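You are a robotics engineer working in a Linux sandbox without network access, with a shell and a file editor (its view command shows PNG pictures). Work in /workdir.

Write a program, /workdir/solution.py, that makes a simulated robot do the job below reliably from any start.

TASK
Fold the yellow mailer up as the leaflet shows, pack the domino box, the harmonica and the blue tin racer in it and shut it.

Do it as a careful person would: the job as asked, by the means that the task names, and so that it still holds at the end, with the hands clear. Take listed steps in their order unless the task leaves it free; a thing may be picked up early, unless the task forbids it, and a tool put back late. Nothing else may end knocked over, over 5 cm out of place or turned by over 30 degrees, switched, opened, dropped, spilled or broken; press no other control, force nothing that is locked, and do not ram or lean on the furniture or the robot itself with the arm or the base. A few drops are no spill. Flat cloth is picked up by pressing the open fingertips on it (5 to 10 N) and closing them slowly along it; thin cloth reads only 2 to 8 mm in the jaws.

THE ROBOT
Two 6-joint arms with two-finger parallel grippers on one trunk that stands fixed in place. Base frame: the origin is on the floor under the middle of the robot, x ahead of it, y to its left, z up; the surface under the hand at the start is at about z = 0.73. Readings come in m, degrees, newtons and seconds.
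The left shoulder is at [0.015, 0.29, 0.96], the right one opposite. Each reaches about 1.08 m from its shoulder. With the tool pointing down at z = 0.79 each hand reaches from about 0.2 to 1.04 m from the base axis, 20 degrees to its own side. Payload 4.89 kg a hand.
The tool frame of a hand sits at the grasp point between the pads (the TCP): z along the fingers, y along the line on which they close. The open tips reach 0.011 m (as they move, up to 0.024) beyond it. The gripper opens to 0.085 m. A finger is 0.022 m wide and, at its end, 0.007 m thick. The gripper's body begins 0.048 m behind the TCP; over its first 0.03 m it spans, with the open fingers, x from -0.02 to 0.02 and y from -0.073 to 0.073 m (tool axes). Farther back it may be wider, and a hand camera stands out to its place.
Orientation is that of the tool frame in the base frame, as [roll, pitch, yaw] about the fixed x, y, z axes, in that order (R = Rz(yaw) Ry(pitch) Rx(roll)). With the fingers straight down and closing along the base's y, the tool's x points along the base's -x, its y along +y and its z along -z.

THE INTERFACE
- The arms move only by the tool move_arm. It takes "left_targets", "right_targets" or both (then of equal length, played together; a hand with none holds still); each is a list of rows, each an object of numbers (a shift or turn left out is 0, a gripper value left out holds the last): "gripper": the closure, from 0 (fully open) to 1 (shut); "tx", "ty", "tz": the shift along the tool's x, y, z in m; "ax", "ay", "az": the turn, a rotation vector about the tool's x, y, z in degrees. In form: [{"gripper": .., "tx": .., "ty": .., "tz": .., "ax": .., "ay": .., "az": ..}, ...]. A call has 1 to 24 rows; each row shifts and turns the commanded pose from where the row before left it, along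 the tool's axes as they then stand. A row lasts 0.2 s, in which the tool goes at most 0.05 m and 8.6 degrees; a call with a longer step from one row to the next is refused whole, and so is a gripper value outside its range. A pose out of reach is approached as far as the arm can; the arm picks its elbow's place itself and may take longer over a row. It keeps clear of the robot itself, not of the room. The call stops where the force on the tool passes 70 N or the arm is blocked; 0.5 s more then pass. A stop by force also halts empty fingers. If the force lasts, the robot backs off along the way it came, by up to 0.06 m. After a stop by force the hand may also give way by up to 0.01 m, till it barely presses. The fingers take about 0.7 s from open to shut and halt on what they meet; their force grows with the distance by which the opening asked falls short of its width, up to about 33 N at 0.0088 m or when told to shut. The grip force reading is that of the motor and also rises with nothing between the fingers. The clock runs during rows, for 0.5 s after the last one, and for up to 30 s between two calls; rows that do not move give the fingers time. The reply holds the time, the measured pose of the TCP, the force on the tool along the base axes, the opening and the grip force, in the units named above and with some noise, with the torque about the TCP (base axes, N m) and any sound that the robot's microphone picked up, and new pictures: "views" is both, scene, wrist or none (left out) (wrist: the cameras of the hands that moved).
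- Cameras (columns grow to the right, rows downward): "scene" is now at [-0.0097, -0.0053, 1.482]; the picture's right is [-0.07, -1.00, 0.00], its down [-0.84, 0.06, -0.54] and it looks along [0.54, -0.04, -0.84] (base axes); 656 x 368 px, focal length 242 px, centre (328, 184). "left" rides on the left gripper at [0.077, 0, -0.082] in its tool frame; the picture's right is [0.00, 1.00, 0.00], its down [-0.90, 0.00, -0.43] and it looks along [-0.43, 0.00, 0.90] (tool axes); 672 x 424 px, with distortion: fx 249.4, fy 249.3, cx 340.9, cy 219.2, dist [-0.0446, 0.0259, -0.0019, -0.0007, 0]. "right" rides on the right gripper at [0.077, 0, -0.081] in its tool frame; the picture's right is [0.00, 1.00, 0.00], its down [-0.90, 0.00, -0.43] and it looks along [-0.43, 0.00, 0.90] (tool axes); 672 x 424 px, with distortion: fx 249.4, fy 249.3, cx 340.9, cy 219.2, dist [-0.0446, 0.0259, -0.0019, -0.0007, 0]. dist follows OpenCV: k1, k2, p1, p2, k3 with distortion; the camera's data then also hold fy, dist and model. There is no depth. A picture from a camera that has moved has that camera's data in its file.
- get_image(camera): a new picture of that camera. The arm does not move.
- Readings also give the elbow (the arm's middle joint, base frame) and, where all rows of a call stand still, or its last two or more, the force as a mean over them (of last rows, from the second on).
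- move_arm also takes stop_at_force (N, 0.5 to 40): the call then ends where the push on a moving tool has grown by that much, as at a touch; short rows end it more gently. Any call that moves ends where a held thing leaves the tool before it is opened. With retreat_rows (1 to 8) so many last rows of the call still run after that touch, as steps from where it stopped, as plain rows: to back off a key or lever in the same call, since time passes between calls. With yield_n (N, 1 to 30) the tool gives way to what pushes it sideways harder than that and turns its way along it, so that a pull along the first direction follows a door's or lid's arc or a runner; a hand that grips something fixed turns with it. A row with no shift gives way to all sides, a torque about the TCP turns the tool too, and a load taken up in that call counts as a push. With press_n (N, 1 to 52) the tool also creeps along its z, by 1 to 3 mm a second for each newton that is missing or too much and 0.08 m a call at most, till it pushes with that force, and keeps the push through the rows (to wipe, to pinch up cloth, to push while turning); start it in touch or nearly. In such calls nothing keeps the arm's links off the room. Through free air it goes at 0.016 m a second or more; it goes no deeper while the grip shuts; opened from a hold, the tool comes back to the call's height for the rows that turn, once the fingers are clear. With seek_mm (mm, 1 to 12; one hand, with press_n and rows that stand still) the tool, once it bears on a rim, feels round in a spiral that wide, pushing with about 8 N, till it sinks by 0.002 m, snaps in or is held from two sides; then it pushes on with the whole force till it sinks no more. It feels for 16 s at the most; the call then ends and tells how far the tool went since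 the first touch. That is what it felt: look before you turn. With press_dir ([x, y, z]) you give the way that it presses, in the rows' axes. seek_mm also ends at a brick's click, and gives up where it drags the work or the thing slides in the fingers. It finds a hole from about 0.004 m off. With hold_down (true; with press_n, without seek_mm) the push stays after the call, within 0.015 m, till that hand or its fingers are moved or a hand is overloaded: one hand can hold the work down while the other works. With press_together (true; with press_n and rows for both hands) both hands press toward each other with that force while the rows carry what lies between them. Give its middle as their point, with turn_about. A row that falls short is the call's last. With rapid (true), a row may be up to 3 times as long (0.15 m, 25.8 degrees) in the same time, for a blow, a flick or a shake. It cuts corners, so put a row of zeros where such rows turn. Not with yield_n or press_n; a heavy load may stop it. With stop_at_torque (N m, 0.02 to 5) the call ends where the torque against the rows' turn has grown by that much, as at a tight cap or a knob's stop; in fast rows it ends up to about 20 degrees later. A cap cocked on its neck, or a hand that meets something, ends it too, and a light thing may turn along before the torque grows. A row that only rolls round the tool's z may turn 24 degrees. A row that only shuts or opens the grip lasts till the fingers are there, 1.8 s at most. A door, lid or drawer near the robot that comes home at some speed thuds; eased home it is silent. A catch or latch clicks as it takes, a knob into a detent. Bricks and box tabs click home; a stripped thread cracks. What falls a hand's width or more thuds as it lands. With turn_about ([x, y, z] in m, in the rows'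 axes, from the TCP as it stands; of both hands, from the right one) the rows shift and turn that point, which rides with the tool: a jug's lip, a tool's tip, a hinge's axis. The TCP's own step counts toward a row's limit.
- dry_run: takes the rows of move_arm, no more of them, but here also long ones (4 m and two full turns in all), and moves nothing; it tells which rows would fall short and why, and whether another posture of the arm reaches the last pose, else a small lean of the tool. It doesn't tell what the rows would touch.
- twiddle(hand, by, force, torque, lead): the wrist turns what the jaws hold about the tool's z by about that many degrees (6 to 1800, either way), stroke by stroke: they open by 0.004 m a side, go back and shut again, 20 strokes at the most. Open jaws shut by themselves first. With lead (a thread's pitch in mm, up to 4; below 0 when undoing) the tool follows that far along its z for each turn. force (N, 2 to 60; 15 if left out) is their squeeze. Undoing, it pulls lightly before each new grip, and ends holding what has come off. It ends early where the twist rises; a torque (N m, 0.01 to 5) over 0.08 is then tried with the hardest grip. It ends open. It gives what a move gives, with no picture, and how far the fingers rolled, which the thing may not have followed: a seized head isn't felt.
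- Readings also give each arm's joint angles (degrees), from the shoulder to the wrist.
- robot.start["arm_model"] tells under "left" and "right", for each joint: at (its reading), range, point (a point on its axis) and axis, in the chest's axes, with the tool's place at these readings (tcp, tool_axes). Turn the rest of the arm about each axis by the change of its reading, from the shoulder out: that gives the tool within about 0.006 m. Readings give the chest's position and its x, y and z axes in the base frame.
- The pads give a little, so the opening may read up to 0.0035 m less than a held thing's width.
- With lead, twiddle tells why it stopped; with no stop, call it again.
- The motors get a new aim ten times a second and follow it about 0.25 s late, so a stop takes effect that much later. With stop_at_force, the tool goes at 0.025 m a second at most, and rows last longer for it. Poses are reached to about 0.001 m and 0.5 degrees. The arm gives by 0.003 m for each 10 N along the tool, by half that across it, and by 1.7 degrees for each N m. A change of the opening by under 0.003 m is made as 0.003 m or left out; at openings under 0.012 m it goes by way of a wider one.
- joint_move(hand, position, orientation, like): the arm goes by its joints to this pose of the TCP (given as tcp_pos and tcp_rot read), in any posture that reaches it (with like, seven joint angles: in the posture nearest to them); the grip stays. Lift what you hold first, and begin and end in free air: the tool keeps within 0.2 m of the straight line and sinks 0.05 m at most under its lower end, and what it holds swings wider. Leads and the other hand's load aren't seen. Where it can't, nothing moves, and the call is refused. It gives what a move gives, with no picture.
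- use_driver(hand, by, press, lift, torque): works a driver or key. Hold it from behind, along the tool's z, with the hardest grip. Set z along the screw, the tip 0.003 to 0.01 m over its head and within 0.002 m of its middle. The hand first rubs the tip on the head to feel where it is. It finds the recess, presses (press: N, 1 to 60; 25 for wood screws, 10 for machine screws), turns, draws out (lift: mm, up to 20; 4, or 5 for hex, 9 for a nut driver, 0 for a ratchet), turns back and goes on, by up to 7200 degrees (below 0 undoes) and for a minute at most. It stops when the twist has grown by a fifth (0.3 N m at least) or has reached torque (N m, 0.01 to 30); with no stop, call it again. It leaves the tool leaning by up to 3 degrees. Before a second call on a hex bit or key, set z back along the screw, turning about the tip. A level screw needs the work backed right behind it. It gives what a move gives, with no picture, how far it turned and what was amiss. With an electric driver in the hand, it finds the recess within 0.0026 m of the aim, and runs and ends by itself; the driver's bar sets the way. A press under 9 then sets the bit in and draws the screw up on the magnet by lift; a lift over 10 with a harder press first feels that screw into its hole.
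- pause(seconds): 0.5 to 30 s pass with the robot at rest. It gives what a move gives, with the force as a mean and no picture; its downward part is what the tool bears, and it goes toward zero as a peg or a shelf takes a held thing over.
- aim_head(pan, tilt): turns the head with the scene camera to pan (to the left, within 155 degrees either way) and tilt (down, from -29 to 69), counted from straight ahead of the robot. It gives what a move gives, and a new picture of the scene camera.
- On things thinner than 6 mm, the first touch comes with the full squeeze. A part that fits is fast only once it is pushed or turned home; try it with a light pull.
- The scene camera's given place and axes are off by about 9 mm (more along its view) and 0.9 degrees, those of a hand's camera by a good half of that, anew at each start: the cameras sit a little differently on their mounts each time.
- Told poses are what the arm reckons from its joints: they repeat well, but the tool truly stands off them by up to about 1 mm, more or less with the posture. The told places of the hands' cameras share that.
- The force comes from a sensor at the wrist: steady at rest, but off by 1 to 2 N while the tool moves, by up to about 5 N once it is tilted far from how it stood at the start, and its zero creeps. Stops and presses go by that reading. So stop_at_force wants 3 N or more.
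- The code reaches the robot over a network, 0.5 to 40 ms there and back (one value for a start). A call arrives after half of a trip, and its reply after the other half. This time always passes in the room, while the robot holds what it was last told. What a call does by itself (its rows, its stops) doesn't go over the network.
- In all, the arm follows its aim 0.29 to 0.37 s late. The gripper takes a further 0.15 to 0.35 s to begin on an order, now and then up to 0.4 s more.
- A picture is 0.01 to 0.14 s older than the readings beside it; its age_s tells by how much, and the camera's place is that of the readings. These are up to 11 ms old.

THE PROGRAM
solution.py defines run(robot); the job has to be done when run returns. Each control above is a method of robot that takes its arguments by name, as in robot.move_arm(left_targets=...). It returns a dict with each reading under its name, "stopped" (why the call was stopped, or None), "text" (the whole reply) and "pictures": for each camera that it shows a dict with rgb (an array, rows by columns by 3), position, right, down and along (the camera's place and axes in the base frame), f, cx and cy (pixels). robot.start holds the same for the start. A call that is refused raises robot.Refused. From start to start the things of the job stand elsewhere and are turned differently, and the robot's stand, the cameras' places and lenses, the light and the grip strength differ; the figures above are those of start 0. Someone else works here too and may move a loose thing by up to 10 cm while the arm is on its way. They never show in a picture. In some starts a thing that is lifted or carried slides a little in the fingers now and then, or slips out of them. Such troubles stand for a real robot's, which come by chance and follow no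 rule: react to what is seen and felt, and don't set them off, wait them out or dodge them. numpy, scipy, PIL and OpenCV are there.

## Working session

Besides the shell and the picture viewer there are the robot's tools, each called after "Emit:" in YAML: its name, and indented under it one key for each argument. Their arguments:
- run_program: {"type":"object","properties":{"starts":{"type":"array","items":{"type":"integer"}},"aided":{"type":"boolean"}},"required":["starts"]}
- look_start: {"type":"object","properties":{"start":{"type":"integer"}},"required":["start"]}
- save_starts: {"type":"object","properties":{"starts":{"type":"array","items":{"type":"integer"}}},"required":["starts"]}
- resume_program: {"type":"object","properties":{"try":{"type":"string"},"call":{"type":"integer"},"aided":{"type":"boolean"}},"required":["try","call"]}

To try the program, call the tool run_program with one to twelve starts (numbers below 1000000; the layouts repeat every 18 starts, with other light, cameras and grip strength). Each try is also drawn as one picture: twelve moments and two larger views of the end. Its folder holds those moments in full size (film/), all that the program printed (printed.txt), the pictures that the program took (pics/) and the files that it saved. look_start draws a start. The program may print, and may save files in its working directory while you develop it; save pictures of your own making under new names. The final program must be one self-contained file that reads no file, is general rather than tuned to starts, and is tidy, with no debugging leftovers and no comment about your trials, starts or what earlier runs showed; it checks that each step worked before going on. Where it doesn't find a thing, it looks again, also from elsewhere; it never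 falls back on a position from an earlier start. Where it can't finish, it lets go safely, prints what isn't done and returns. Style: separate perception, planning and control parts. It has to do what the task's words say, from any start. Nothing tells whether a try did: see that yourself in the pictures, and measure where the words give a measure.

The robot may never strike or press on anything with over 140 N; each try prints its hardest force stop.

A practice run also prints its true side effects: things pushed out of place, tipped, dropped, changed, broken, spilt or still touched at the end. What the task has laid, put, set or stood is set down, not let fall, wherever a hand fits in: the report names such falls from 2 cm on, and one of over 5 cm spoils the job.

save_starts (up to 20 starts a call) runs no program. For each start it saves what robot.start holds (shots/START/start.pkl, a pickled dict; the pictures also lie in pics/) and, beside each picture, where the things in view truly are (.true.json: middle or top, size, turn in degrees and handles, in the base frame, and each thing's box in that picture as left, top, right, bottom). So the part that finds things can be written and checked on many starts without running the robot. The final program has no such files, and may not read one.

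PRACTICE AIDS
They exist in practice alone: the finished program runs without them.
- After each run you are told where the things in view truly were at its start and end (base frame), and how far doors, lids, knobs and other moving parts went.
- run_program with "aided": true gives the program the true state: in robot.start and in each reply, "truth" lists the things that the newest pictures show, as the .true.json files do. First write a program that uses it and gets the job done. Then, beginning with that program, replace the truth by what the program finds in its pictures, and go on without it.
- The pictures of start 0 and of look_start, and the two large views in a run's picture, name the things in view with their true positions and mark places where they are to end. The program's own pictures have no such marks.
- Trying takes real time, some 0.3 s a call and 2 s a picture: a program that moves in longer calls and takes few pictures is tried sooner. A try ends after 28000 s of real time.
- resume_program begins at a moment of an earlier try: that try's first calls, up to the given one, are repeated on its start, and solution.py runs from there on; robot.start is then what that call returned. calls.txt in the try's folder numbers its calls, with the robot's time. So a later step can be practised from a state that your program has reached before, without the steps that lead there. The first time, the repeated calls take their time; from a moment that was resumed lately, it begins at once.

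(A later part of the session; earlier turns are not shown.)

```bash
cd /workdir; cat src/a_base.py src/d_plan.py
```

```text
"""Folds a roll-end mailer, packs three things in it and shuts it.

Lengths are in mm and angles in degrees. The mailer's frame has its origin on the table under the middle of the
box's floor, U to the right, V toward the lid and W up. A hand's pose is that of the tip of its shut fingers.
"""
import re
from collections import Counter, namedtuple
from contextlib import suppress
from functools import partial

import cv2
import numpy as np
from scipy.ndimage import map_coordinates
from scipy.optimize import least_squares
from scipy.spatial.transform import Rotation

U, V, W = np.eye(3)
HANDS = {-1: 'left', 1: 'right'}
TABLE = 730.0
TIP = 24.0


class Failed(Exception):
    """A step did not come off. The margin is how many mm more room the arms are to have in the next attempt."""
    margin = 0


class Stopped(Failed):
    """The robot stopped a move."""
    margin = 5


class Slipped(Failed):
    """A thing left the fingers."""


class OutOfReach(Failed):
    """An arm could not take a pose."""
    margin = 12


# ---------------------------------------------------------------- geometry

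def sind(a):
    return np.sin(np.radians(a))


def cosd(a):
    return np.cos(np.radians(a))


def vec(*values):
    return np.array(values, float)


def unit(v):
    return np.asarray(v, float) / np.linalg.norm(v)


def turn(axis, angle):
    return Rotation.from_rotvec(np.asarray(axis, float) * angle, degrees=True).as_matrix()


def turn_between(a, b):
    """The rotation vector, in the axes of a, that takes orientation a to b."""
    return Rotation.from_matrix(a.T @ b).as_rotvec(degrees=True)


def bearing(v):
    return np.degrees(np.arctan2(v[1], v[0]))


def wrap(angle, period=360):
    return (angle + period / 2) % period - period / 2


def lean(tilt, toward, camera):
    """A hand that points down, its body tilted to the bearing toward and its camera at the bearing camera."""
    x = vec(cosd(camera), sind(camera), 0)
    return turn([-sind(toward), cosd(toward), 0], tilt) @ np.column_stack([x, np.cross(-W, x), -W])


class Frame:
    """An upright frame on the table."""

    def __init__(self, x, y, yaw, z=TABLE):
        self.origin, self.yaw, self.axes = vec(x, y, z), yaw, turn(W, yaw)

    def to_base(self, p):
        return np.asarray(p, float) @ self.axes.T + self.origin

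    def from_base(self, p):
        return (np.asarray(p, float) - self.origin) @ self.axes

    def gap(self, other):
        """How far apart two frames put a point 10 cm from the origin, at the most."""
        return np.linalg.norm(self.origin - other.origin) + 100 * abs(sind(self.yaw - other.yaw))

    def moved(self, du, dv, dyaw=0.0, dw=0.0):
        x, y, z = self.to_base([du, dv, dw])
        return Frame(x, y, self.yaw + dyaw, z)


# ---------------------------------------------------------------- planning: poses of the hands
# Each is given for the right hand at work and the left one holding; Hand mirrors them for the other way round.

UPRIGHT = lean(0, 0, -90)
PARK = vec(185, 40, 185), UPRIGHT
OTHER_PARK = vec(-185, 40, 185), UPRIGHT
ASIDE = vec(-260, 10, 185), UPRIGHT


def retired(arm):
    """A pose of the base frame, out at an arm's own side."""
    return vec(470, -480 * arm, 980), lean(0, 0, 180)


def stand_out(R, direction):
    """How far the shut tip stands out from its middle in a direction."""
    return 11 * abs(R[:, 0] @ direction) + 7.5 * abs(R[:, 1] @ direction)


def shortening(opening):
    """How far the finger tips draw back from the shut tip as they open."""
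    return 57.2 - np.sqrt(57.5 ** 2 - (opening / 2 - 5.5) ** 2)


def pressing(u, v, R, level=MAT + CARD):
    return vec(u, v, level + stand_out(R, W)), R


def backed(pose, distance):
    return pose[0] - pose[1][:, 2] * distance, *pose[1:]


def shifted(pose, shift):
    return pose[0] + shift, *pose[1:]


HOLD_BEHIND = pressing(30, 45, lean(35, 115, 160))
HOLD_LID = pressing(0, 175, lean(35, -120, -120))
HOLD_SIDE = pressing(-158, -15, lean(40, 180, -90))
HOLD_UNDER_LID = pressing(-62, -33, lean(14, 180, -90))
HOLD_FLOOR = pressing(-25, -8, lean(22, 180, 180))
HOLD_RIM = vec(-106.5, -25, 65), lean(38, 180, 180)
TOW_FLAT = backed(pressing(0, 0, lean(20, 90, -90)), -shortening(85))
TOW_WALL = vec(45, -61.5, 42), lean(0, 0, 0)

Flap = namedtuple('Flap', 'crease out length tool force top sink')
FRONT_FLAP = Flap(vec(30, -61.5, 0), -V, 65, UPRIGHT, 23, 80, 0)
TUCK_FLAP = Flap(vec(0, 246, 0), V, 58, lean(20, 0, -90), 23, 84, 0.3)
SIDE_FLAP = Flap(vec(172.5, 0, 0), U, 66.8, lean(0, 0, 0), 15, 88, 0)


def prying(flap, angle=0.0, depth=0.0):
    """The side of the tip against the edge of a flap that stands at an angle. A pulling arm rises, so it aims lower."""
    radius, level = flap.length - depth, MAT + 0.2 - flap.sink * max(depth, 0) * cosd(angle)
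    return (flap.crease + flap.out * (stand_out(flap.tool, flap.out) + radius * cosd(angle))
            + W * (level + stand_out(flap.tool, W) + radius * sind(angle)), flap.tool)


def prying_from_above(flap):
    return [shifted(prying(flap, depth=-6), W * height) for height in (90, 4)]


def behind_front(angle):
    """The tip against the outside of the front wall."""
    return vec(30, -72.5 - 55 * cosd(angle) - 1.25 * sind(angle), 1.25 + 55 * sind(angle) - 1.25 * cosd(angle)), UPRIGHT


def swinging_lid(angle):
    """The tuck flap pinched, with the back wall and the lid in one line at an angle."""
    flap = np.clip(angle - 10, 90, 101)
    return (vec(0, 61.5 + 184.5 * cosd(angle) + 31.5 * cosd(flap), 1 + 184.5 * sind(angle) + 31.5 * sind(flap)),
            turn(U, flap - 90) @ lean(28, 0, 0))


CLEAR_OF_LID = vec(200, 60, 260), swinging_lid(80)[1]


def behind_back(angle):
    """The tip against the outside of the back wall, from under the lid."""
    R, face = lean(45, 62, 35), vec(0, sind(angle), -cosd(angle))
    return vec(-45, 61.5 + 52 * cosd(angle), 1.25 + 52 * sind(angle)) + face * (CARD / 2 + stand_out(R, face)), R


BESIDE_LID = vec(215, 150, 60), behind_back(0)[1]
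UNDER_LID = vec(-20, 150, 45), behind_back(0)[1]


def behind_ear(end, angle, radius=43):
    """The tip against the outside of the ear at the front (end -1) or at the back (1)."""
    R = lean(48, 14 if end < 0 else 0, -90)
    along, face = vec(cosd(angle), -end * sind(angle), 0), vec(sind(angle), end * cosd(angle), 0)
    return vec(100, 64 * end, 13) + along * radius + face * (CARD / 2 + stand_out(R, face)), R


def beside_ear(end):
    return vec(195, 120 * end, 55), behind_ear(end, 0)[1]


def before_ear(end):
    return vec(140, 120 * end, 13), behind_ear(end, 0)[1]


def over_wall(u, w, opening=62):
    """The jaws open along U, with the tip of the pad that is nearer to the box's middle at a point."""
    return vec(u + opening / 2, 0, w - shortening(opening)), UPRIGHT, opening


def along_inner(outer, inner):
    """A point near the edge of the inner wall, for the angles at which the outer and the inner wall stand."""
    return 103.2 + 72 * cosd(outer) + 50 * cosd(inner), 1 + 72 * sind(outer) + 50 * sind(inner)


def behind_inner(outer, inner):
    u, w = along_inner(outer, inner)
    return over_wall(u + 7.8 + 1.25 * sind(inner), w)


def behind_outer(angle, opening=85):
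    """The open jaws, leaning outward, with one finger against the outer wall and the other over the inner one."""
    R = lean(45, 0, -90)
    pad = vec(103.2 + 55 * cosd(angle) + 1.25 * sind(angle), 0, 1 + 55 * sind(angle))
    return pad + vec(-1, 0, 1) * sind(45) * opening / 2 + R[:, 2] * shortening(opening), R, opening


ON_WALL = vec(100, -25, 17), lean(28, 90, -90)


def lid_axes(angle):
    """The directions along the lid and out of its inner face, for its angle from lying back flat."""
    return vec(0, cosd(angle), sind(angle)), vec(0, -sind(angle), cosd(angle))


def on_wing(lid, angle):
    """The wing pinched at its outer edge."""
    along, inward = lid_axes(lid)
    out = U * cosd(angle) + inward * sind(angle)
    x, z = out * sind(28) - along * cosd(28), -out * cosd(28) - along * sind(28)
    return HINGE + U * 92 + along * 66 + out * 28, np.column_stack([x, np.cross(z, x), z])


def on_tuck(lid, angle):
    """The tuck flap pinched at its edge."""
    return HINGE + lid_axes(lid)[0] * LID + lid_axes(lid + angle)[0] * 31 + U * 20, lean(lid + angle - 90, -90, 0)


def on_lid(lid, back):
    """A point on the outside of the lid, some way back from the tuck flap's crease."""
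    along, inward = lid_axes(lid)
    return HINGE + along * (LID - back) - inward * CARD / 2 + U * 20


def astride(rear, tilt, opening):
    """The jaws open along V, with the tip of the rear pad at a point."""
    R = lean(tilt, -90, 0)
    return rear - vec(0, cosd(tilt), sind(tilt)) * opening / 2 + R[:, 2] * shortening(opening), R, opening


def behind_lid(angle):
    """The open jaws astride the tuck flap, with one finger just behind the lid."""
    return astride(on_lid(angle - 7, 8), -40, 85)


OVER_TUCK = vec(0, 16, 68)


def on_corner(lid, flap, down, opening=50):
    """One finger tip on the lid and the other on the tuck flap, some way down from its crease."""
    along, inward = lid_axes(lid + flap)
    front = HINGE + lid_axes(lid)[0] * LID + along * down - inward * CARD / 2 + U * 20
    gap = front - on_lid(lid, 0)
    ahead = gap @ lid_axes(lid)[0]
    rear = on_lid(lid, np.sqrt(opening ** 2 - gap @ gap + ahead ** 2) - ahead)
    _, across, up = rear - front
    return astride(rear, np.degrees(np.arctan2(up, across)), opening)


GATE = vec(225, -10, 115)
OVER_BOX = vec(0, 45, 150), UPRIGHT


def in_box(p, margin=0.0):
    return (abs(p[..., :2]) - margin < (100, 62)).all(-1)


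def off_wall(p, direction, width):
    """The hand over a thing that lies in the box along a direction, leaning away from the nearer wall."""
    across = vec(-sind(direction), cosd(direction), 0)
    room = abs(across) @ (95, 60, 0) - abs(across @ p)
    tilt = np.clip(np.degrees(np.arctan((width / 2 + 40 - room) / 59)), 0, 25)
    return lean(tilt, bearing(-across * np.sign(across @ p)), direction)


def gripping(p, R, width):
    """The jaws round a thing that lies at a point."""
    return p + W * width / 2 * abs(R[2, 1]) - R[:, 2] * (6 - shortening(width)), R


def stowing(thing):
    p = vec(thing.slot, 3, MAT + CARD)
    return gripping(p, off_wall(p, -90, thing.grip), thing.grip)


def is_stowed(outline, lane):
    """Whether a thing's corners are in a lane and clear of where the wings and the tuck flap come down."""
    u, v, _ = outline.T
    return u.min() > lane[0] and u.max() < lane[1] and v.min() > -56.5 and v.max() < 65


# ---------------------------------------------------------------- planning: where the mailer has to lie

SHOULDER, WRIST, UPPER_ARM, FOREARM = vec(60, 420, 960), 266, 425, 392
LEAST_SPARE = -12

# A stage lists the sides from which it may be worked, its phases, the mailer's outline, further spots that have to be
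# free, and spots that have to lie on the mat. A phase is the holding hand's pose and the working hand's extreme poses.
Stage = namedtuple('Stage', 'sides phases outline spots bases')
BOX = [(u, v) for u in (-106, 0, 106) for v in (-64, 0, 64)]
CROSS = [(u, v) for u in (-240, 240) for v in (-58, 0, 58)] + [(u, v) for u in (-160, 160) for v in (-110, 110)]
FLAT = CROSS + [(u, v) for u in (-148, 148) for v in (180, 220)] + [(u, 302) for u in (-80, 0, 80)]
BEHIND = [(-100, 200), (100, 200)]
STAGES = {
    'front': Stage((1, -1), [(HOLD_BEHIND, *prying_from_above(FRONT_FLAP), behind_front(157))], FLAT, [], []),
    'swing': Stage((-1, 1), [(HOLD_LID, *prying_from_above(TUCK_FLAP)), (HOLD_SIDE, swinging_lid(131), CLEAR_OF_LID)],
                   FLAT, [(-20, 334), (20, 334)], [(0, 325), (-160, -15)]),
    'back': Stage((-1, 1), [(HOLD_UNDER_LID, UNDER_LID, behind_back(160), BESIDE_LID)],
                  CROSS, [(0, 290), (150, 280), (280, 260)], []),
    **{('ears', side): Stage((side,), [(HOLD_FLOOR, *map(beside_ear, (-1, 1)), *map(before_ear, (-1, 1)), behind_ear(-1, 155))],
                             CROSS, BEHIND + [(255, -110), (255, 0), (255, 125)], [])
       for side in (1, -1)},
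    **{('wall', side): Stage((side,), [(HOLD_FLOOR, *prying_from_above(SIDE_FLAP), shifted(ON_WALL, -W * 20))],
                             CROSS, BEHIND + [(270, 0)], [])
       for side in (-1, 1)},
    'pack': Stage((1,), [(ASIDE, OVER_BOX, *[backed(stowing(thing), lift) for thing in THINGS for lift in (0, 110)])],
                  BOX, BEHIND, []),
    **{('wing', side): Stage((side,), [(HOLD_RIM, backed(on_wing(45, 28), 65), on_wing(50, 55), on_wing(55, 90), on_wing(65, 150))],
                             BOX, BEHIND, [])
       for side in (1, -1)},
    'lid': Stage((-1, 1), [(HOLD_RIM, backed(on_tuck(50, 28), 60), on_tuck(40, 104), shifted(behind_lid(47), OVER_TUCK)[:2],
                            on_corner(158, 110, 34)[:2])], BOX, BEHIND, [])}


def off_line(offset, direction, length):
    """How far a point, given by its offset from a link's start, is from that link."""
    along = np.clip((offset * direction).sum(-1, keepdims=True), 0, length)
    return np.linalg.norm(offset - along * direction, axis=-1)


class Posture:
    """How the left (-1) or right (1) arm takes poses of the base frame.

    Its spare is about how many mm the hand is from stretching the arm, folding it up, or meeting a stop or the trunk.
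    """

    def __init__(self, arm, points, tools):
        mirror = vec(1, -arm, 1)
        x, z = tools[..., 0] * mirror, tools[..., 2] * mirror
        wrist = points * mirror - WRIST * z - SHOULDER
        away = np.hypot(wrist[..., 0], wrist[..., 1])
        heading = np.arctan2(wrist[..., 1], wrist[..., 0]) + np.arcsin(np.minimum(133 / away, 1))
        axis = np.stack([np.sin(heading), -np.cos(heading), 0 * heading], -1)
        bend = np.linalg.norm(np.cross(axis, z), axis=-1)
        link = np.cross(axis, z) / bend[..., None]
        line = wrist - 133 * axis - 100 * link
        span = np.linalg.norm(line, axis=-1)
        rise = (np.arcsin(line[..., 2] / span)
                + np.arccos(np.clip((UPPER_ARM ** 2 - FOREARM ** 2 + span ** 2) / (2 * UPPER_ARM * span), -1, 1)))
        upper = np.cross(W, axis) * np.cos(rise)[..., None] + W * np.sin(rise)[..., None]
        fold = off_line(126 * axis + 100 * link - 20 * z, (UPPER_ARM * upper - line) / FOREARM, FOREARM)
        roll = np.degrees(np.arccos(np.clip((x * link).sum(-1), -1, 1)))
        self.wrist, self.shoulder, self.upper = (SHOULDER + wrist) * mirror, (SHOULDER + 138 * axis) * mirror, upper * mirror
        self.spare = np.min([span - 178, 806 - span, away - 170, 300 * (bend - 0.3), 2 * (roll - 8), 5 * (fold - 135),
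                             points[..., 0] - 202, self.wrist[..., 0] - 165], 0)

    def room(self, other):
        """The mm to spare between this arm's wrist and the other one's upper arm."""
        return off_line(self.wrist - other.shoulder, other.upper, UPPER_ARM) - 165


class Places:
    """The frames to which the mailer might be slid, nearest first."""

    def __init__(self, frame, room):
        shifts = np.arange(-240, 241, 12.0)
        moves = np.stack(np.meshgrid(shifts, shifts, np.arange(-50, 51, 5.0)), -1).reshape(-1, 3)
        self.frame, self.room = frame, room
        self.moves = moves[np.argsort(self.cost(moves), kind='stable')]

    @staticmethod
    def cost(moves):
        return np.linalg.norm(moves * (1, 1, 2.5), axis=-1)

    def frames(self, moves):
        return (self.frame.to_base(moves * (1, 1, 0)),
                Rotation.from_rotvec(W * (self.frame.yaw + moves[:, 2:]), degrees=True).as_matrix())

    def least(self, distances, moves, points):
        origins, axes = self.frames(moves)
        return np.min([self.room.at(distances, origins + axes @ vec(u, v, 0)) for u, v in points], 0)

    def postures(self, moves, arm, side, poses):
        (origins, axes), mirror = self.frames(moves), vec(side, 1, 1)
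        return [Posture(arm, origins + axes @ (p * mirror), axes @ (R * mirror[:, None])) for p, R in poses]

    def spare(self, moves, stage, side):
        """The mm that moves leave to spare for working a stage from a side."""
        spots, bases = ([(u * side, v) for u, v in points] for points in (stage.spots, stage.bases))
        spares = [self.least(self.room.space, moves, stage.outline + spots) - 8,
                  2 * self.least(self.room.support, moves, BOX + bases) - 8]
        for hold, *work in stage.phases:
            workers = self.postures(moves, side, side, [*work, PARK])
            holders = self.postures(moves, -side, side, [hold, backed(hold, 110), OTHER_PARK])
            spares += [posture.spare for posture in workers + holders]
            spares += [np.minimum(one.room(other), other.room(one)) for one in workers for other in holders]
        return np.min(spares, 0)

    def spare_in_tow(self, moves, arm, grip):
        """The mm that an arm has to spare in making moves with a grip on the mailer."""
        other = Posture(-arm, *retired(-arm))
        return np.min([np.minimum(posture.spare, posture.room(other)) for part in (0, 1)
                       for posture in self.postures(moves * part, arm, arm, [grip, shifted(grip, W * 100)])], 0)

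    def spare_either_way(self, moves, stage):
        return np.max([self.spare(moves, stage, side) for side in stage.sides], 0)

    def side_for(self, stage, margin):
        """The side from which a stage can be worked as the mailer lies, or None."""
        return next((side for side in stage.sides if self.spare(self.moves[:1], stage, side)[0] > margin), None)

    def open_moves(self, outline, grip):
        """The moves that an arm can make, that run into nothing and that leave the box on the mat."""
        clear = min(self.least(self.room.space, self.moves[:1], outline)[0], 6) - 1
        moves = self.moves[self.least(self.room.support, self.moves, BOX) > 4]
        for part in (0.25, 0.5, 0.75):
            moves = moves[self.least(self.room.space, moves * part, outline) > clear]
        return moves[np.max([self.spare_in_tow(moves, arm, grip) for arm in HANDS], 0) > 0]

    def best(self, stages, grip, least):
        """The shortest move that suits the first stage and as many of those after it as can be, and the arm to make it."""
        moves = self.open_moves(stages[0].outline, grip)
        spares = self.spare_either_way(moves, stages[0])
        margin = min(least + 10, spares.max(initial=LEAST_SPARE) - 4)
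        if margin < max(self.spare_either_way(self.moves[:1], stages[0])[0], LEAST_SPARE):
            return None, None
        moves = moves[spares > margin]
        for stage in stages[1:]:
            better = moves[self.spare_either_way(moves, stage) > margin]
            if not len(better) or self.cost(better[0]) > self.cost(moves[0]) + 40:
                break
            moves = better
        return moves[0], max(HANDS, key=lambda arm: self.spare_in_tow(moves[:1], arm, grip)[0])
```

```bash
cd /workdir; cat src/e_control.py src/f_moves.py
```

```text
# ---------------------------------------------------------------- control: the hands

STIFFNESS = 2.9


class Rig:
    """The robot, its last readings, the poses last asked of its hands, and the mailer's frame."""

    def __init__(self, robot):
        self.robot, self.reply, self.frame, self.clicks = robot, robot.start, Frame(450, 0, -90), 0
        self.aims = {name: self.measured(name) for name in HANDS.values()}
        self.tares = {name: np.zeros(3) for name in HANDS.values()}

    def pair(self, side):
        """The hand on a side, and the other one, both moved as if that side were the right."""
        return Hand(self, side, side), Hand(self, -side, side)

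    def measured(self, name):
        R = Rotation.from_euler('xyz', self.reply[name + '_tcp_rot'], degrees=True).as_matrix()
        return 1000 * np.array(self.reply[name + '_tcp_pos']) + R[:, 2] * TIP, R

    def force(self, name):
        return np.array(self.reply[name + '_contact_force']) - self.tares[name]

    def cut(self, name, stops, step, angle):
        """Cuts the way through stops, each (point, orientation, opening or None), into short steps."""
        (p, R), steps = self.aims[name], []
        for new_p, new_R, opening in stops:
            twist = turn_between(R, new_R)
            count = max(1, int(np.ceil(max(np.linalg.norm(new_p - p) / step, np.linalg.norm(twist) / angle) - 1e-6)))
            steps += [(p + (new_p - p) * k / count, R @ turn(twist, k / count), opening) for k in range(1, count + 1)]
            p, R = new_p, new_R
        return steps

    def play(self, name, steps, **options):
        """Plays steps in one call. Tells why it was stopped, if it was."""
        (p, R), rows = self.aims[name], []
        for new_p, new_R, opening in steps:
            shift = R.T @ (new_p - new_R[:, 2] * TIP - p + R[:, 2] * TIP) / 1000
            rows.append(dict(zip(('tx', 'ty', 'tz', 'ax', 'ay', 'az'), map(float, (*shift, *turn_between(R, new_R))))))
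            if opening is not None:
                rows[-1]['gripper'] = float(np.clip(1 - opening / 85, 0, 1))
            p, R = new_p, new_R
        try:
            self.reply = self.robot.move_arm(**{name + '_targets': rows}, **options)
        except self.robot.Refused as refusal:
            raise Failed(f'a move was refused: {refusal}')
        self.aims[name] = p, R
        self.clicks += self.reply['text'].count('click')
        if self.reply['stopped']:
            self.aims = {hand: self.measured(hand) for hand in self.aims}
        return self.reply['stopped']

    def follow(self, name, stops, step=44.0, angle=8.5, carrying=False, **options):
        """Moves a hand through stops of the base frame. Tells whether a touch that was asked for ended the move.

        A stop takes the pressure off the other hand too, so that is put back.
        """
        steps, other = self.cut(name, stops, step, angle), next(hand for hand in self.aims if hand != name)
        resting = self.aims[other]
        while steps:
            stopped = self.play(name, steps[:24], **options)
            if stopped:
                lost = 'left the tool' in stopped
                if lost and carrying:
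                    raise Slipped('the thing slipped from the fingers')
                if not lost and 'stop_at_force' not in options:
                    raise Stopped(stopped)
                if np.linalg.norm(self.aims[other][0] - resting[0]) > 3:
                    self.follow(other, [(*resting, None)], step=5)
                if not lost:
                    return True
                row = re.search(r'row (\d+)', stopped)
                steps = self.cut(name, steps[int(row.group(1)) - 1 if row else 0:], step, angle)
                continue
            steps = steps[24:]
            if self.lags(name):
                self.play(name, [(*self.aims[name], None)] * 2)
            if self.lags(name):
                self.aims[name] = self.measured(name)
                raise OutOfReach(f'the {name} hand fell short')
        return False

    def lags(self, name):
        (p, R), (aim, aim_R), load = self.measured(name), self.aims[name], np.linalg.norm(self.force(name))
        return np.linalg.norm(p - aim) > 9 + load / 1.5 or np.linalg.norm(turn_between(R, aim_R)) > 4 + load / 8

    def wait(self, seconds):
        self.reply = self.robot.pause(seconds=seconds)


class Hand:
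    """The left (-1) or right (1) hand, moved in the mailer's frame (side 1) or in its mirror image (side -1)."""

    def __init__(self, rig, arm, side):
        self.rig, self.arm, self.name = rig, arm, HANDS[arm]
        self.mirror, self.flip = vec(side, 1, 1), vec(1, side, 1)

    def to_base(self, p, R, opening=None):
        frame = self.rig.frame
        return frame.to_base(p * self.mirror), frame.axes @ (self.mirror[:, None] * R * self.flip), opening

    def from_base(self, p, R):
        frame = self.rig.frame
        return frame.from_base(p) * self.mirror, self.mirror[:, None] * (frame.axes.T @ R) * self.flip

    def pose(self):
        return self.from_base(*self.rig.measured(self.name))

    def aim(self):
        return self.from_base(*self.rig.aims[self.name])

    def force(self):
        return self.rig.force(self.name) @ self.rig.frame.axes * self.mirror

    def opening(self):
        return 1000 * self.rig.reply[self.name + '_gripper_width']

    def shoulder(self):
        return self.from_base(SHOULDER * (1, -self.arm, 1), UPRIGHT)[0]

    def spare(self, *poses):
        return min(Posture(self.arm, *self.to_base(*pose)[:2]).spare for pose in poses)

    def go(self, *stops, **options):
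        return self.rig.follow(self.name, [self.to_base(*stop) for stop in stops], **options)

    def grip(self, opening):
        self.go((*self.aim(), opening), self.aim(), self.aim())

    def swing(self, p, R, opening=None):
        """Stops on a straight line to a pose, along which the wrist rolls the way that keeps it from its stop."""
        def split(point, axes):
            axis = np.cross(-W, axes[:, 2])
            tilt = axis / max(np.linalg.norm(axis), 1e-9) * np.degrees(np.arccos(np.clip(-axes[2, 2], -1, 1)))
            home = back + wrap(bearing(self.shoulder() - point + WRIST * axes[:, 2]) - back)
            return np.r_[point, tilt, home + wrap(bearing(turn(tilt, -1) @ axes[:, 0]) - home)]

        back = bearing(self.shoulder() - p)
        a, b = split(*self.aim()), split(np.asarray(p, float), R)
        count = int(max(np.linalg.norm(b[:3] - a[:3]) / 43, np.linalg.norm(b[3:] - a[3:]) / 8.2)) + 1
        return [(x[:3], turn(x[3:6], 1) @ lean(0, 0, x[6]), opening) for x in np.linspace(a, b, count + 1)[1:]]

    def fly(self, p, R, opening=None, then=()):
        self.arrive(*self.swing(p, R, opening), *then)

    def wait_at(self, p, R):
        if np.linalg.norm(self.aim()[0] - p) > 10:
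            self.fly(p, R, 0)

    def arrive(self, *stops, **options):
        """Moves through free air, and at the end takes the readings as the hand's aim and as its zero of force."""
        self.go(*stops, stops[-1], stops[-1], stops[-1], **options)
        self.rig.aims[self.name] = self.rig.measured(self.name)
        self.rig.tares[self.name] = np.array(self.rig.reply[self.name + '_contact_force'])

    def feel(self, *stops, force=12, **options):
        """Moves through what should be free air, and stops at a touch."""
        if self.go(*stops, step=5, stop_at_force=force, **options):
            raise Failed(f'the {self.name} hand met something on its way')

    def wait(self, seconds):
        self.rig.wait(seconds)


# ---------------------------------------------------------------- control: the moves

def hold(hand, pose, push=(0, 0), force=40):
    """Presses the shut tip on the card, with a push along the table."""
    (p, R), wanted = pose, vec(-push[0], -push[1], force)
    hand.fly(*backed(pose, 110), 0)
    hand.feel((p + W * 6, R))
    aim = p - wanted / STIFFNESS
    hand.go((p, R), (aim, R), step=4)
    for _ in range(3):
        missing = wanted - hand.force()
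        if np.linalg.norm(missing) < 4:
            break
        aim = aim - np.clip(missing / 3.3, -6, 6)
        hand.go((aim, R), step=4)
    if hand.force()[2] < force / 2 or abs(hand.pose()[0][2] - p[2]) > 7:
        raise Failed('the holding hand did not find the card where it should be')


def unhold(hand):
    pose = hand.pose()[0] + W * 6, hand.aim()[1]
    hand.go(shifted(pose, -W * 6), pose, backed(pose, 110))


def withdraw(hand):
    """Lets go of whatever the hand has or presses, and takes it up out of the way."""
    hand.go(hand.pose(), step=5)
    if hand.opening() > 1:
        hand.grip(min(hand.opening() + 16, 85))
    p, R = backed(hand.aim(), 45)
    if hand.aim()[0][2] < 170:
        hand.go((p, R), (vec(p[0], p[1], max(p[2], 160)), R), step=20)


def retire(hand):
    hand.fly(*hand.from_base(*retired(hand.arm)), 0)


def bear(hand, aim, R, force):
    """Goes to an aim that lies under what the hand touches, and on till it bears down with the force."""
    for _ in range(4):
        hand.go((aim, R), step=2.5)
        missing = force - hand.force()[2]
        if missing < 3:
            break
        aim = aim - W * min(missing / 2.6, 6)


def insist(hand, p, R):
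    """Leans on, against the arm's give, till the tip really is at a point."""
    for _ in range(3):
        error = p - hand.pose()[0]
        if np.linalg.norm(error) < 1 or np.linalg.norm(hand.force()) > 30:
            break
        hand.go((hand.aim()[0] + error, R), step=3)


def check_pinch(hand):
    if not 1.2 < hand.opening() < 7:
        raise Failed('there is no card between the fingers')


def pinch(hand):
    hand.grip(0)
    check_pinch(hand)


def pry(hand, flap):
    """Presses the side of the tip on a flat flap's edge and takes the edge up by friction."""
    above, near = prying_from_above(flap)
    hand.fly(*above, 0, then=[near])
    hand.go(shifted(near, -W * 8), step=2, stop_at_force=4)
    flap = flap._replace(crease=flap.crease + W * np.clip(hand.pose()[0][2] - near[0][2] + 4.2, -0.9, 1.2))
    beside = prying(flap, depth=-6)
    for force in flap.force + vec(0, 3, 5, 7):
        depth = (force - 5) / STIFFNESS
        hand.go(beside, prying(flap, depth=-2), prying(flap, depth=depth), step=3)
        for _ in range(5):
            missing = force - hand.force() @ flap.out
            if abs(missing) < 2:
                break
            depth += np.clip(missing / 3.2, -3, 4)
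            hand.go(prying(flap, depth=depth), step=3)
        hand.go(*[prying(flap, angle, depth) for angle in (3, 6, 9, 12, 16, 20, 25)])
        if hand.force() @ flap.out > 6:
            break
        hand.go(shifted(beside, W * 30), near)
    else:
        raise Failed('a flap would not lift')
    hand.go(*[prying(flap, angle, depth) for angle in np.linspace(30, flap.top, 8)])
    pose = hand.pose()[0], flap.tool
    hand.go(pose, shifted(pose, flap.out * 2 + W * 12))


def scoop(hand, crease, out, length, R):
    """Stands a flap that slopes up on end between the open fingers, and pinches it."""
    def around(angle, opening):
        return (crease + out * (length * cosd(angle) + CARD / 2 - opening / 2)
                + W * (length * sind(angle) - 26 - shortening(opening)), R, opening)

    p = crease + out * (length - 24)
    hand.fly(p + W * (length + 22), R, 60, then=[(p + W * 10, R)])
    hand.go(*[around(angle, 60) for angle in (42, 54, 65, 75)], step=20)
    hand.go(around(80, 45), around(85, 30), around(88, 15), (crease + W * (length - 25), R, 0), step=10)
    pinch(hand)


def push_front(hand, angle):
    """Folds the front wall, which slopes up, over to an angle, so that it springs back to upright."""
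    hand.fly(vec(30, -150, 75), UPRIGHT, 0, then=[(vec(30, -150, 20), UPRIGHT)])
    hand.go((vec(30, -125, 22), UPRIGHT), (vec(30, -100, 37), UPRIGHT), step=25)
    hand.go(*map(behind_front, np.linspace(70, angle + 2.5, 9)), step=14)
    insist(hand, *behind_front(angle))
    hand.wait(8)
    hand.go(*map(behind_front, (140, 122, 105, 87, 70)), (vec(30, -110, 50), UPRIGHT), (vec(60, -110, 130), UPRIGHT), step=25)


def swing_lid(hand):
    """Swings the lid and the back wall up by the pinched tuck flap, and lets go."""
    hand.go(*map(swinging_lid, (8, 16, 26, 38, 52, 66, 80, 95, 110, 122, 131)), step=27)
    hand.wait(5)
    hand.go(*map(swinging_lid, (120, 105, 90, 76)), step=30)
    hand.grip(60)
    hand.go(shifted(swinging_lid(76), W * 60), (*CLEAR_OF_LID, 0))


def push_back(hand, angle):
    """Folds the back wall over to an angle from under the lid, so that it springs back to upright."""
    hand.fly(*BESIDE_LID, 0, then=[UNDER_LID])
    try:
        hand.go(shifted(UNDER_LID, vec(-25, -40, 0)), behind_back(75), step=14)
        hand.go(*map(behind_back, np.linspace(90, angle + 1, 8)), step=7)
        insist(hand, *behind_back(angle))
        hand.wait(8)
        hand.go(*map(behind_back, (140, 122, 105, 87, 75)), step=25)
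    finally:
        hand.go(UNDER_LID, BESIDE_LID, shifted(BESIDE_LID, vec(10, -90, 90)), step=30)


def push_ear(hand, end):
    """Folds an ear over so far that it springs back to square."""
    R = behind_ear(end, 0)[1]
    hand.fly(*beside_ear(end), 0, then=[before_ear(end)])
    hand.go(behind_ear(end, -25, 50), behind_ear(end, -12, 46), *[behind_ear(end, a) for a in range(0, 156, 11)], step=14)
    hand.wait(6)
    hand.go(*[behind_ear(end, a) for a in (135, 115, 95, 75)], (vec(150, 10 * end, 25), R), (vec(200, 0, 70), R))


def raise_side(hand):
    """Stands the outer wall up by the pinched inner one, and lets go."""
    def carried(angle):
        return vec(103.2 + 72 * cosd(angle), 0, 31 + 72 * sind(angle)), UPRIGHT

    hand.go(*map(carried, np.linspace(15, 76, 6)), step=16)
    bear(hand, *carried(88), 0)
    top = hand.aim()
    hand.go((*shifted(top, U * 20), 62), shifted(top, U * 25), shifted(top, U * 25), shifted(top, vec(50, 0, 50)))


def roll_side(hand):
    """Rolls the inner wall, which stands up, over till it is level."""
    hand.fly(*over_wall(212, 145), then=[over_wall(212, 80)])
    hand.go(behind_inner(45, 67), behind_inner(60, 84), behind_inner(74, 103), step=14)
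    hand.go(behind_inner(82, 122), behind_inner(84, 140), behind_inner(84, 160), over_wall(66, 74, 58), step=9)


def gather_side(hand, outer):
    """Takes a wall that has sprung half open between the fingers again."""
    start = shifted(behind_outer(outer), U * 20)
    hand.fly(*shifted(start, vec(20, 0, 70)), then=[start])
    hand.go(*map(behind_outer, np.linspace(outer, 88, 5)), *[behind_outer(88, opening) for opening in (70, 55, 55)], step=8)
    hand.go(over_wall(63, 63, 45), step=4, angle=4)


def turn_side_down(hand):
    """Stands the outer wall upright, so that the inner one clears the ears, and turns that down between the fingers."""
    hand.go(over_wall(66, 65, 48), *[over_wall(66, 61, 39)] * 4, step=4)
    hand.go(over_wall(68, 50, 36), over_wall(75, 39, 30), over_wall(84, 32, 21), step=3)


def lock_side(hand):
    """Squeezes the rolled wall and presses on it with the palm till its tabs click into the floor's slots."""
    (p, R), clicks = ON_WALL, hand.rig.clicks
    hand.go((p - U * 2, R, 17), step=5, angle=5)
    for opening in (5, 0, 5):
        hand.go((p, R), step=3)
        hand.grip(opening)
        p = vec(hand.pose()[0][0], *p[1:])
        bear(hand, p + vec(0, -3.5, -20), R, 56)
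        hand.go((hand.pose()[0], R), step=4)
        hand.grip(15)
        if hand.rig.clicks > clicks:
            bear(hand, p + vec(0, -3.5, -20), R, 50)
            break
    pose = hand.pose()[0] + W * 4, R
    hand.go(pose, step=4)
    hand.grip(50)
    hand.go(shifted(pose, W * 100))


def fold_wing(hand, lid, start, angle):
    """Pinches a wing and folds it over to an angle, so that it springs back to square."""
    def at(wing):
        return on_wing(np.interp(wing, (start, 150), (lid, max(lid, 65))), wing)

    hand.fly(*backed(at(start), 65), 85)
    hand.go(at(start), step=20)
    pinch(hand)
    hand.go(*map(at, np.linspace(start, angle, 19)[1:]))
    hand.wait(8)
    hand.go(*map(at, np.linspace(angle, 90, 10)[1:]))
    hand.grip(50)
    hand.go(backed(at(90), 70))


def fold_tuck(hand, lid, start):
    """Pinches the tuck flap and breaks its crease in."""
    def at(flap):
        return on_tuck(np.interp(flap, (start, 104), (lid, 40)), flap)

    hand.fly(*backed(at(start), 60), 80)
    hand.go(at(start), step=20)
    pinch(hand)
    hand.go(*map(at, np.linspace(start, 104, 12)[1:]))
    hand.wait(3)
    check_pinch(hand)
    hand.go(*map(at, np.linspace(104, 60, 7)[1:]))
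    hand.grip(50)
    hand.go(backed(at(60), 65))


def shut_lid(hand, lid):
    """Brings the lid over with one finger and bends the tuck flap in with the other."""
    hand.fly(*shifted(behind_lid(lid), OVER_TUCK), then=[behind_lid(lid)])
    hand.go(*[astride(on_lid(a, np.interp(a, (60, 110), (8, 27))), -40, 85) for a in np.linspace(lid, 118, 12)], step=16)
    hand.go(*[astride(on_lid(118, 27), -40, opening) for opening in (75, 62, 50, 50, 50)])
    hand.go(*[on_corner(*state) for state in ((122, 62, 30), (128, 72, 31), (134, 84, 32), (140, 96, 33),
                                              (146, 110, 34), (152, 111, 34), (158, 110, 34))], step=4, angle=3)
    hand.go(*[astride(on_lid(158, 48), 20, opening) for opening in (60, 72, 85, 85)])


def press_lid(hand):
    for angle in (164, 170, 176, 182):
        hand.go(astride(on_lid(angle, 42), np.interp(angle, (158, 182), (20, 10)), 85), step=4, angle=4)
        if hand.force()[2] > 14:
            break
    hand.wait(5)
    pose = hand.aim()
    hand.go(shifted(pose, W * 20), step=7)
    hand.go(shifted(pose, W * 110))


def tow(hand, flat, du, dv, dyaw):
    """Slides the mailer: flat, under the pressing finger tips, and else by its pinched front wall."""
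    p, R = TOW_FLAT if flat else TOW_WALL
    hand.fly(p + W * 90, R, 85 if flat else 40, then=[(p + W * 8, R)])
    if flat:
        bear(hand, p - W * 4, R, 18)
    else:
        hand.go((p, R))
        pinch(hand)
    p = hand.aim()[0]
    hand.go(*[(turn(W, dyaw * k) @ p + vec(du, dv, 0) * k, turn(W, dyaw * k) @ R) for k in np.linspace(0, 1, 9)[1:]],
            step=10, angle=4)
    if not flat:
        hand.grip(40)
    hand.go(shifted(hand.aim(), W * 100))


def travel(hand, p, R, opening=None, **options):
    """Goes from over the box to over the table, or back, round the lid; the last of the way is straight."""
    start = hand.aim()[0]
    outside = [q for q in (start, p) if abs(q[0]) > 190]
    if len(outside) == 1:
        gate = vec(GATE[0] * np.sign(outside[0][0]), GATE[1], max(GATE[2], min(start[2], p[2])))
        hand.go(*hand.swing(gate, R, opening), **options)
    hand.go(*hand.swing(p, R, opening), **options)


def pick(hand, pose, opening, widest, lift):
    """Lowers the open jaws round a thing, grips it and lifts it. Tells how far short of the pose it was gripped."""
    hand.arrive((*backed(pose, 70), opening))
    if hand.go(pose, step=5, stop_at_force=6):
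        if np.linalg.norm(hand.pose()[0] - pose[0]) > 28:
            raise Failed('a finger came down on something')
        hand.go(backed(hand.pose(), 2.5 + 0.6 * shortening(opening)))
    short = np.linalg.norm(hand.aim()[0] - pose[0])
    hand.grip(0)
    if not 12 < hand.opening() < widest:
        raise Failed('the fingers did not shut on it')
    hand.go(backed(pose, short + 20), backed(pose, short + lift), step=20, carrying=True)
    return short


def lower(hand, pose):
    """Lowers what the hand holds till it touches. Tells how far short of a pose that was."""
    hand.go(backed(pose, -10), step=5, stop_at_force=4, carrying=True)
    return (pose[0] - hand.pose()[0]) @ pose[1][:, 2]


def stow(hand, pose):
    """Sets what the hand holds down in the box. Where it lands on a rim, it tries a little further on or back."""
    for shift in (0, 7, -7, 14, -14, 22, -22):
        target = shifted(pose, V * shift)
        hand.arrive(backed(target, 90), step=20, carrying=True)
        short = lower(hand, target)
        if short < 48:
            break
        hand.go(backed(target, 90), step=20, carrying=True)
    else:
        raise Failed('it does not go into the box')
    if short > 6:
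        hand.go(target, step=3, stop_at_force=10, carrying=True)
    let_go(hand)


def let_go(hand):
    hand.grip(min(hand.opening() + 8, 85))
    hand.go(backed(hand.aim(), 25), backed(hand.aim(), 110), step=20)
```

```bash
cd /workdir; cat src/y_dev.py src/z_run.py tmp/x_slip.py; cat src/b_model.py
```

```text
np.set_printoptions(precision=1,suppress=True,linewidth=200)
import inspect,pickle,time,zlib
def _things(r):
    t=r.get('truth',[]); return t['things'] if isinstance(t,dict) else t
def _key(n):
    w=n[14:].split(); s={'left':-1,'right':1}.get(w[0]); n=' '.join(w[1:] if s else w)
    return {'front wall':'front','back wall':'back','lid':'lid','tuck flap':'flap','front ear':('ear',s,-1),'back ear':('ear',s,1),'outer wall':('outer',s),'wall top':('top',s),'inner wall':('inner',s),'lid wing':('wing',s)}[n]
def _ab(k): return k if isinstance(k,str) else k[0][:3]+''.join('-+'[x>0] for x in k[1:])
class D:
    log=open('log.txt','w'); T={}; ang={}; calls=0; rig=None; looks=[]; job=None; pics=[]
def note(*a): print(*a,file=D.log,flush=True)
class Spy:
    def __init__(s,r): s.r=r; s.start=r.start; s.Refused=r.Refused
    def __getattr__(s,n):
        def f(**k):
            r=getattr(s.r,n)(**k); D.calls+=1
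            ex=[l for l in r.get('text','').split('\n') if l.strip() and not re.match(r'(clock|left_|right_|chest |head pan|truth|stops so far|left joints allow|right joints allow)',l)]
            if ex and n!='get_image': note('   >>',n,' | '.join(ex).replace('; the commanded pose is now the measured one','')[:150])
            for x in _things(r):
                D.T[x['name']]=x
                if 'now' in x: D.ang[_key(x['name'])]=x['now']
            return r
        return f
def tab(h):
    a=np.cumsum([D.ang.get((k,h.arm),0) for k in('outer','top','inner')]); L=vec(65,7.1,66.3)
    return 'tab %.1f,%.1f'%(103.2+L@cosd(a),.95+L@sind(a))
D.tabs=('turn_side_down','roll_side','bear','gather_side','lock_side')
_go=Hand.go
def go(s,*a,**k):
    tag=[f.function for f in inspect.stack(0)[1:5] if f.function not in('go','fly','grip','arrive')][0]; old=dict(D.ang)
    try: return _go(s,*a,**k)
    finally:
        (p,R),(c,C)=s.pose(),s.aim(); r=s.rig.reply
        note(f"#{D.calls} {tag[:10]:10s} {r['clock']:.0f} {s.name[0]}",p,'e',p-c,'%.1f'%np.linalg.norm(turn_between(R,C)),'F',s.force().round(0),'w%.1f/%.0f'%(s.opening(),r[s.name+'_gripper_force']),tab(s) if tag in D.tabs else '',(r['stopped'] or '')[:70],' '.join(f'{_ab(k)}={v:.0f}' for k,v in D.ang.items() if abs(v-old.get(k,0))>1.5))
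Hand.go=go
def true_frame():
    m=D.T.get('yellow mailer')
    return m and Frame(*(1000*np.array(m['centre'][:2])),m['yaw'])
_look=Eyes.look
def look(s,*c):
    v=_look(s,*c); D.pics=[dict(camera=x.camera,rgb=np.uint8(x.rgb),position=x.position/1000,right=x.axes[0],down=x.axes[1],along=x.axes[2],f=x.focal[0],fy=x.focal[1],cx=x.centre[0],cy=x.centre[1],dist=x.distortion) for x in v]
    j=D.job; f=j.rig.frame; t=true_frame()
    pickle.dump(dict(pics=D.pics,tag=[x.function for x in inspect.stack(0)[1:5]],mounts={k:m.copy() for k,m in s.mounts.items()},frame=(*f.origin[:2],f.yaw),angles=dict(j.angles),true=t and (*t.origin[:2],t.yaw),true_angles=dict(D.ang),things=dict(D.T)),open(f'look{D.calls:03d}.pkl','wb'))
    return v
Eyes.look=look
def state(j):
    f=j.rig.frame; pickle.dump(dict(frame=(*f.origin[:2],f.yaw),angles=j.angles,mounts=j.eyes.mounts,room=j.room and {k:np.uint8(np.clip(v,0,120)) if v.ndim==2 else v for k,v in j.room.__dict__.items()},sight={k.name:(*v.origin[:2],v.yaw,v.origin[2]) for k,v in j.sightings.items()}),open(f'state{D.calls:03d}.pkl','wb'))
_recognise=recognise
def recognise(views,frame,angles,states,creases):
    t0=time.process_time(); f,a=_recognise(views,frame,angles,states,creases); t=true_frame(); m=misfit(views,f,a); st=[x.function for x in inspect.stack(0)[1:4]]
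    note(f"{'==' if st[0]=='inspect' else '=-'} #{D.calls} {st[1]} at {f.origin[0]:.0f},{f.origin[1]:.0f},{f.yaw:.0f} moved {f.gap(frame):.1f}",*(('err',f.from_base(t.origin)[:2],'%.1f'%(t.yaw-f.yaw)) if t else ()),'bare %.0f cpu %.1f'%(m[0],time.process_time()-t0),' '.join(f"{_ab(k)}={v:.0f}/{D.ang.get(k,np.nan):.0f}" for k,v in a.items() if st[0]=='inspect' and (angles.get(k)!=v or abs(v-D.ang.get(k,v))>8)))
    return f,a
_find=find_things
def find_things(view,centre,radius,allowed,paper):
    M=_find(view,centre,radius,allowed,paper); out=[]
    for thing,m in M.items():
        x=D.T.get({'racer':'blue tin racer'}.get(thing.name,thing.name)); P=m.place; p=D.job.rig.frame.from_base(P.origin)
        e=x and Frame(*1000*np.array(x['centre'][:2]),x['yaw']).from_base(P.origin)[:2]
        if m.quality>.8 or (x and np.linalg.norm(e)<20): out.append(f'{thing.name[0]}{thing.faces.index(m.face)} q{m.quality:.1f} ({p[0]:.0f},{p[1]:.0f},{wrap(P.yaw-D.job.rig.frame.yaw,180):.0f})'+(f" e{e[0]:.0f},{e[1]:.0f}"+(f" t{x['tilt']}" if x['tilt'] else '') if x else ''))
    note(f'=- #{D.calls} see {view.camera[0]}{radius:.0f}',' | '.join(out))
    return M
_guarded=Job.guarded
def guarded(s,text,action):
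    def a():
        try: return action()
        except Failed as e: note(f'FAILED #{D.calls}',text,e); raise
    return _guarded(s,text,a)
Job.guarded=guarded
_carry=Job.carry_out
def carry_out(s,step):
    D.step+=1
    if not D.first<=D.step<=D.last: return True
    state(s); note(f'== step {D.step} {step.text} #{D.calls}'); return _carry(s,step)
Job.carry_out=carry_out
def dev(first=0,last=99,resume=None,then=None):
    def run(robot):
        j=D.job=Job(Spy(robot)); D.step,D.first,D.last=-1,first,last
        if resume:
            s=pickle.loads(zlib.decompress(bytes.fromhex(resume[1]))); D.calls=resume[0]; j.rig.frame=Frame(*s['frame']); j.angles=s['angles']; j.eyes.mounts=s['mounts']; j.sightings={t:Frame(*s['sight'][t.name]) for t in THINGS if t.name in s.get('sight',{})}; j.first_places=list(j.sightings.values())
            j.room=Room.__new__(Room); j.room.__dict__={k:np.float32(v) for k,v in s['room'].items()}
        j.run()
        if then: then(j)
    return run


def run(robot):
    Job(robot).run()
_travel=travel; SL=Counter()
def travel(hand,p,R,opening=None,carrying=False):
    if not carrying: return _travel(hand,p,R,opening)
    fr=inspect.stack(0)[1].frame.f_locals; th=fr['thing']; rng=np.random.default_rng(D.calls*7919+int(abs(hand.rig.frame.origin[0])*100))
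    if 'Failed' in str(sys.exc_info()[0]) or SL[th]>=NSLIP or rng.random()>PSLIP: return _travel(hand,p,R,opening,carrying=True)
    SL[th]+=1; start=hand.aim()[0]; stops=[]; name=hand.name; old=hand.rig.aims[name]
    if abs(start[0])>190:
        stops=hand.swing(vec(GATE[0],GATE[1],max(GATE[2],min(start[2],p[2]))),R); hand.rig.aims[name]=hand.to_base(*stops[-1])[:2]
    stops+=hand.swing(p,R); hand.rig.aims[name]=old
    k=rng.integers(len(stops)); q,Q,_=stops[k]; tilt=rng.choice([0,0,45,-45])
    hand.go(*stops[:k+1])
    if tilt and q[0]>170 and hand.spare((q,Q@turn(U,tilt)))>0: hand.go((q+W*5,Q@turn(U,tilt)))
    hand.grip(min(hand.opening()+25,85)); note('FAILED emulated slip',th.name,q.round(),tilt); hand.go((q+W*25,Q,0))
    raise Slipped('emulated')
import sys
NSLIP,PSLIP=2,.65


# ---------------------------------------------------------------- the mailer

MAT, CARD = -0.3, 2.5
HINGE = vec(0, 61.5, 66)
LID = 119.7


def mirrored(half):
    return [*half, *[(-u, v) for u, v in half[::-1]]]


def cut_panels():
    """Each panel of the blank by name: its parent, the way from its crease to its edge, the crease's place, its outline."""
    panels = {
        'floor': (None, V, 0, mirrored([(103.2, -61.5), (103.2, 61.5)])),
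        'front': ('floor', -V, 61.5, mirrored([(101, -61.5), (101, -126.3), (11, -126.3), (8, -119.3), (3, -116.7)])),
        'back': ('floor', V, 61.5, mirrored([(101, 61.5), (101, 126.3)])),
        'lid': ('back', V, 126.3, mirrored([(92, 126.3), (92, 246)])),
        'flap': ('lid', V, 246, mirrored([(88, 246), (88, 282), (86.3, 290.4), (81.6, 297.6), (74.4, 302.3), (66, 304)]))}
    for side in (-1, 1):
        def add(name, parent, crease, outline):
            panels[name] = (parent, U * side, crease, [(u * side, v) for u, v in outline])

        for end, wall in ((-1, 'front'), (1, 'back')):
            outline = [(100, 64.5), (158.5, 64.5), (158.5, 107.3), (135, 121.2), (100, 124)]
            add(('ear', side, end), wall, 100, [(u, v * end) for u, v in outline])
        add(('outer', side), 'floor', 103.2, [(103.2, -63), (168.2, -63), (168.2, 63), (103.2, 63)])
        add(('top', side), ('outer', side), 168.2, [(168.2, -58.5), (175.3, -58.5), (175.3, 58.5), (168.2, 58.5)])
        half = [(175.3, 58.5), (239, 56), (239, 46), (241.6, 44), (241.6, 23), (238.8, 21)]
        add(('inner', side), ('top', side), 175.3, [*half, *[(u, -v) for u, v in half[::-1]]])
        add(('wing', side), 'lid', 92, [(92, 128), (102, 130), (120, 141), (134, 156), (148, 178), (148, 219), (92, 239)])
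    return panels


PANELS = cut_panels()


def placements(angles):
    """The rotation and shift that take each panel from the flat blank to where the creases' angles put it."""
    placed = {None: (np.eye(3), W * (MAT + CARD / 2))}
    for name, (parent, out, crease, _) in PANELS.items():
        (R, shift), fold = placed[parent], turn(np.cross(out, W), angles.get(name, 0))
        placed[name] = R @ fold, shift + R @ (out - fold @ out) * crease
    return placed


def spread(outline):
    """Points along a panel's outline with the outward normals there, and points all over the panel."""
    corners, points, normals = np.array(outline, np.float32), [], []
    winding = np.sign(cv2.contourArea(corners, True))
    for a, b in zip(corners, np.roll(corners, -1, 0)):
        count = max(1, int(np.linalg.norm(b - a) / 5))
        points += [(*(a + (b - a) * (k + 0.5) / count), 0) for k in range(count)]
        normals += [np.cross(unit([*(b - a), 0]), W) * winding] * count
    grid = [(u, v, 0) for u in range(-240, 241, 20) for v in range(-110, 301, 20)
            if cv2.pointPolygonTest(corners, (u, v), True) > 5]
    return np.array(points), np.array(normals), np.array(grid, float).reshape(-1, 3)


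SPREADS = {name: spread(panel[3]) for name, panel in PANELS.items()}


class Shape:
    """The mailer with its creases at given angles, in its own frame."""

    def __init__(self, angles):
        self.angles, edge, outward, faces, inside, self.slabs = angles, [], [], [], [], []
        for name, (R, shift) in list(placements(angles).items())[1:]:
            points, normals, grid = SPREADS[name]
            edge.append(points @ R.T + shift)
            outward.append(normals @ R.T)
            faces.append(np.tile(R[:, 2], (len(points), 1)))
            inside.append(grid @ R.T + shift)
            self.slabs.append(np.array(PANELS[name][3]) @ R[:, :2].T + shift)
        self.edge, self.outward, self.faces, self.inside = map(np.vstack, (edge, outward, faces, inside))
```

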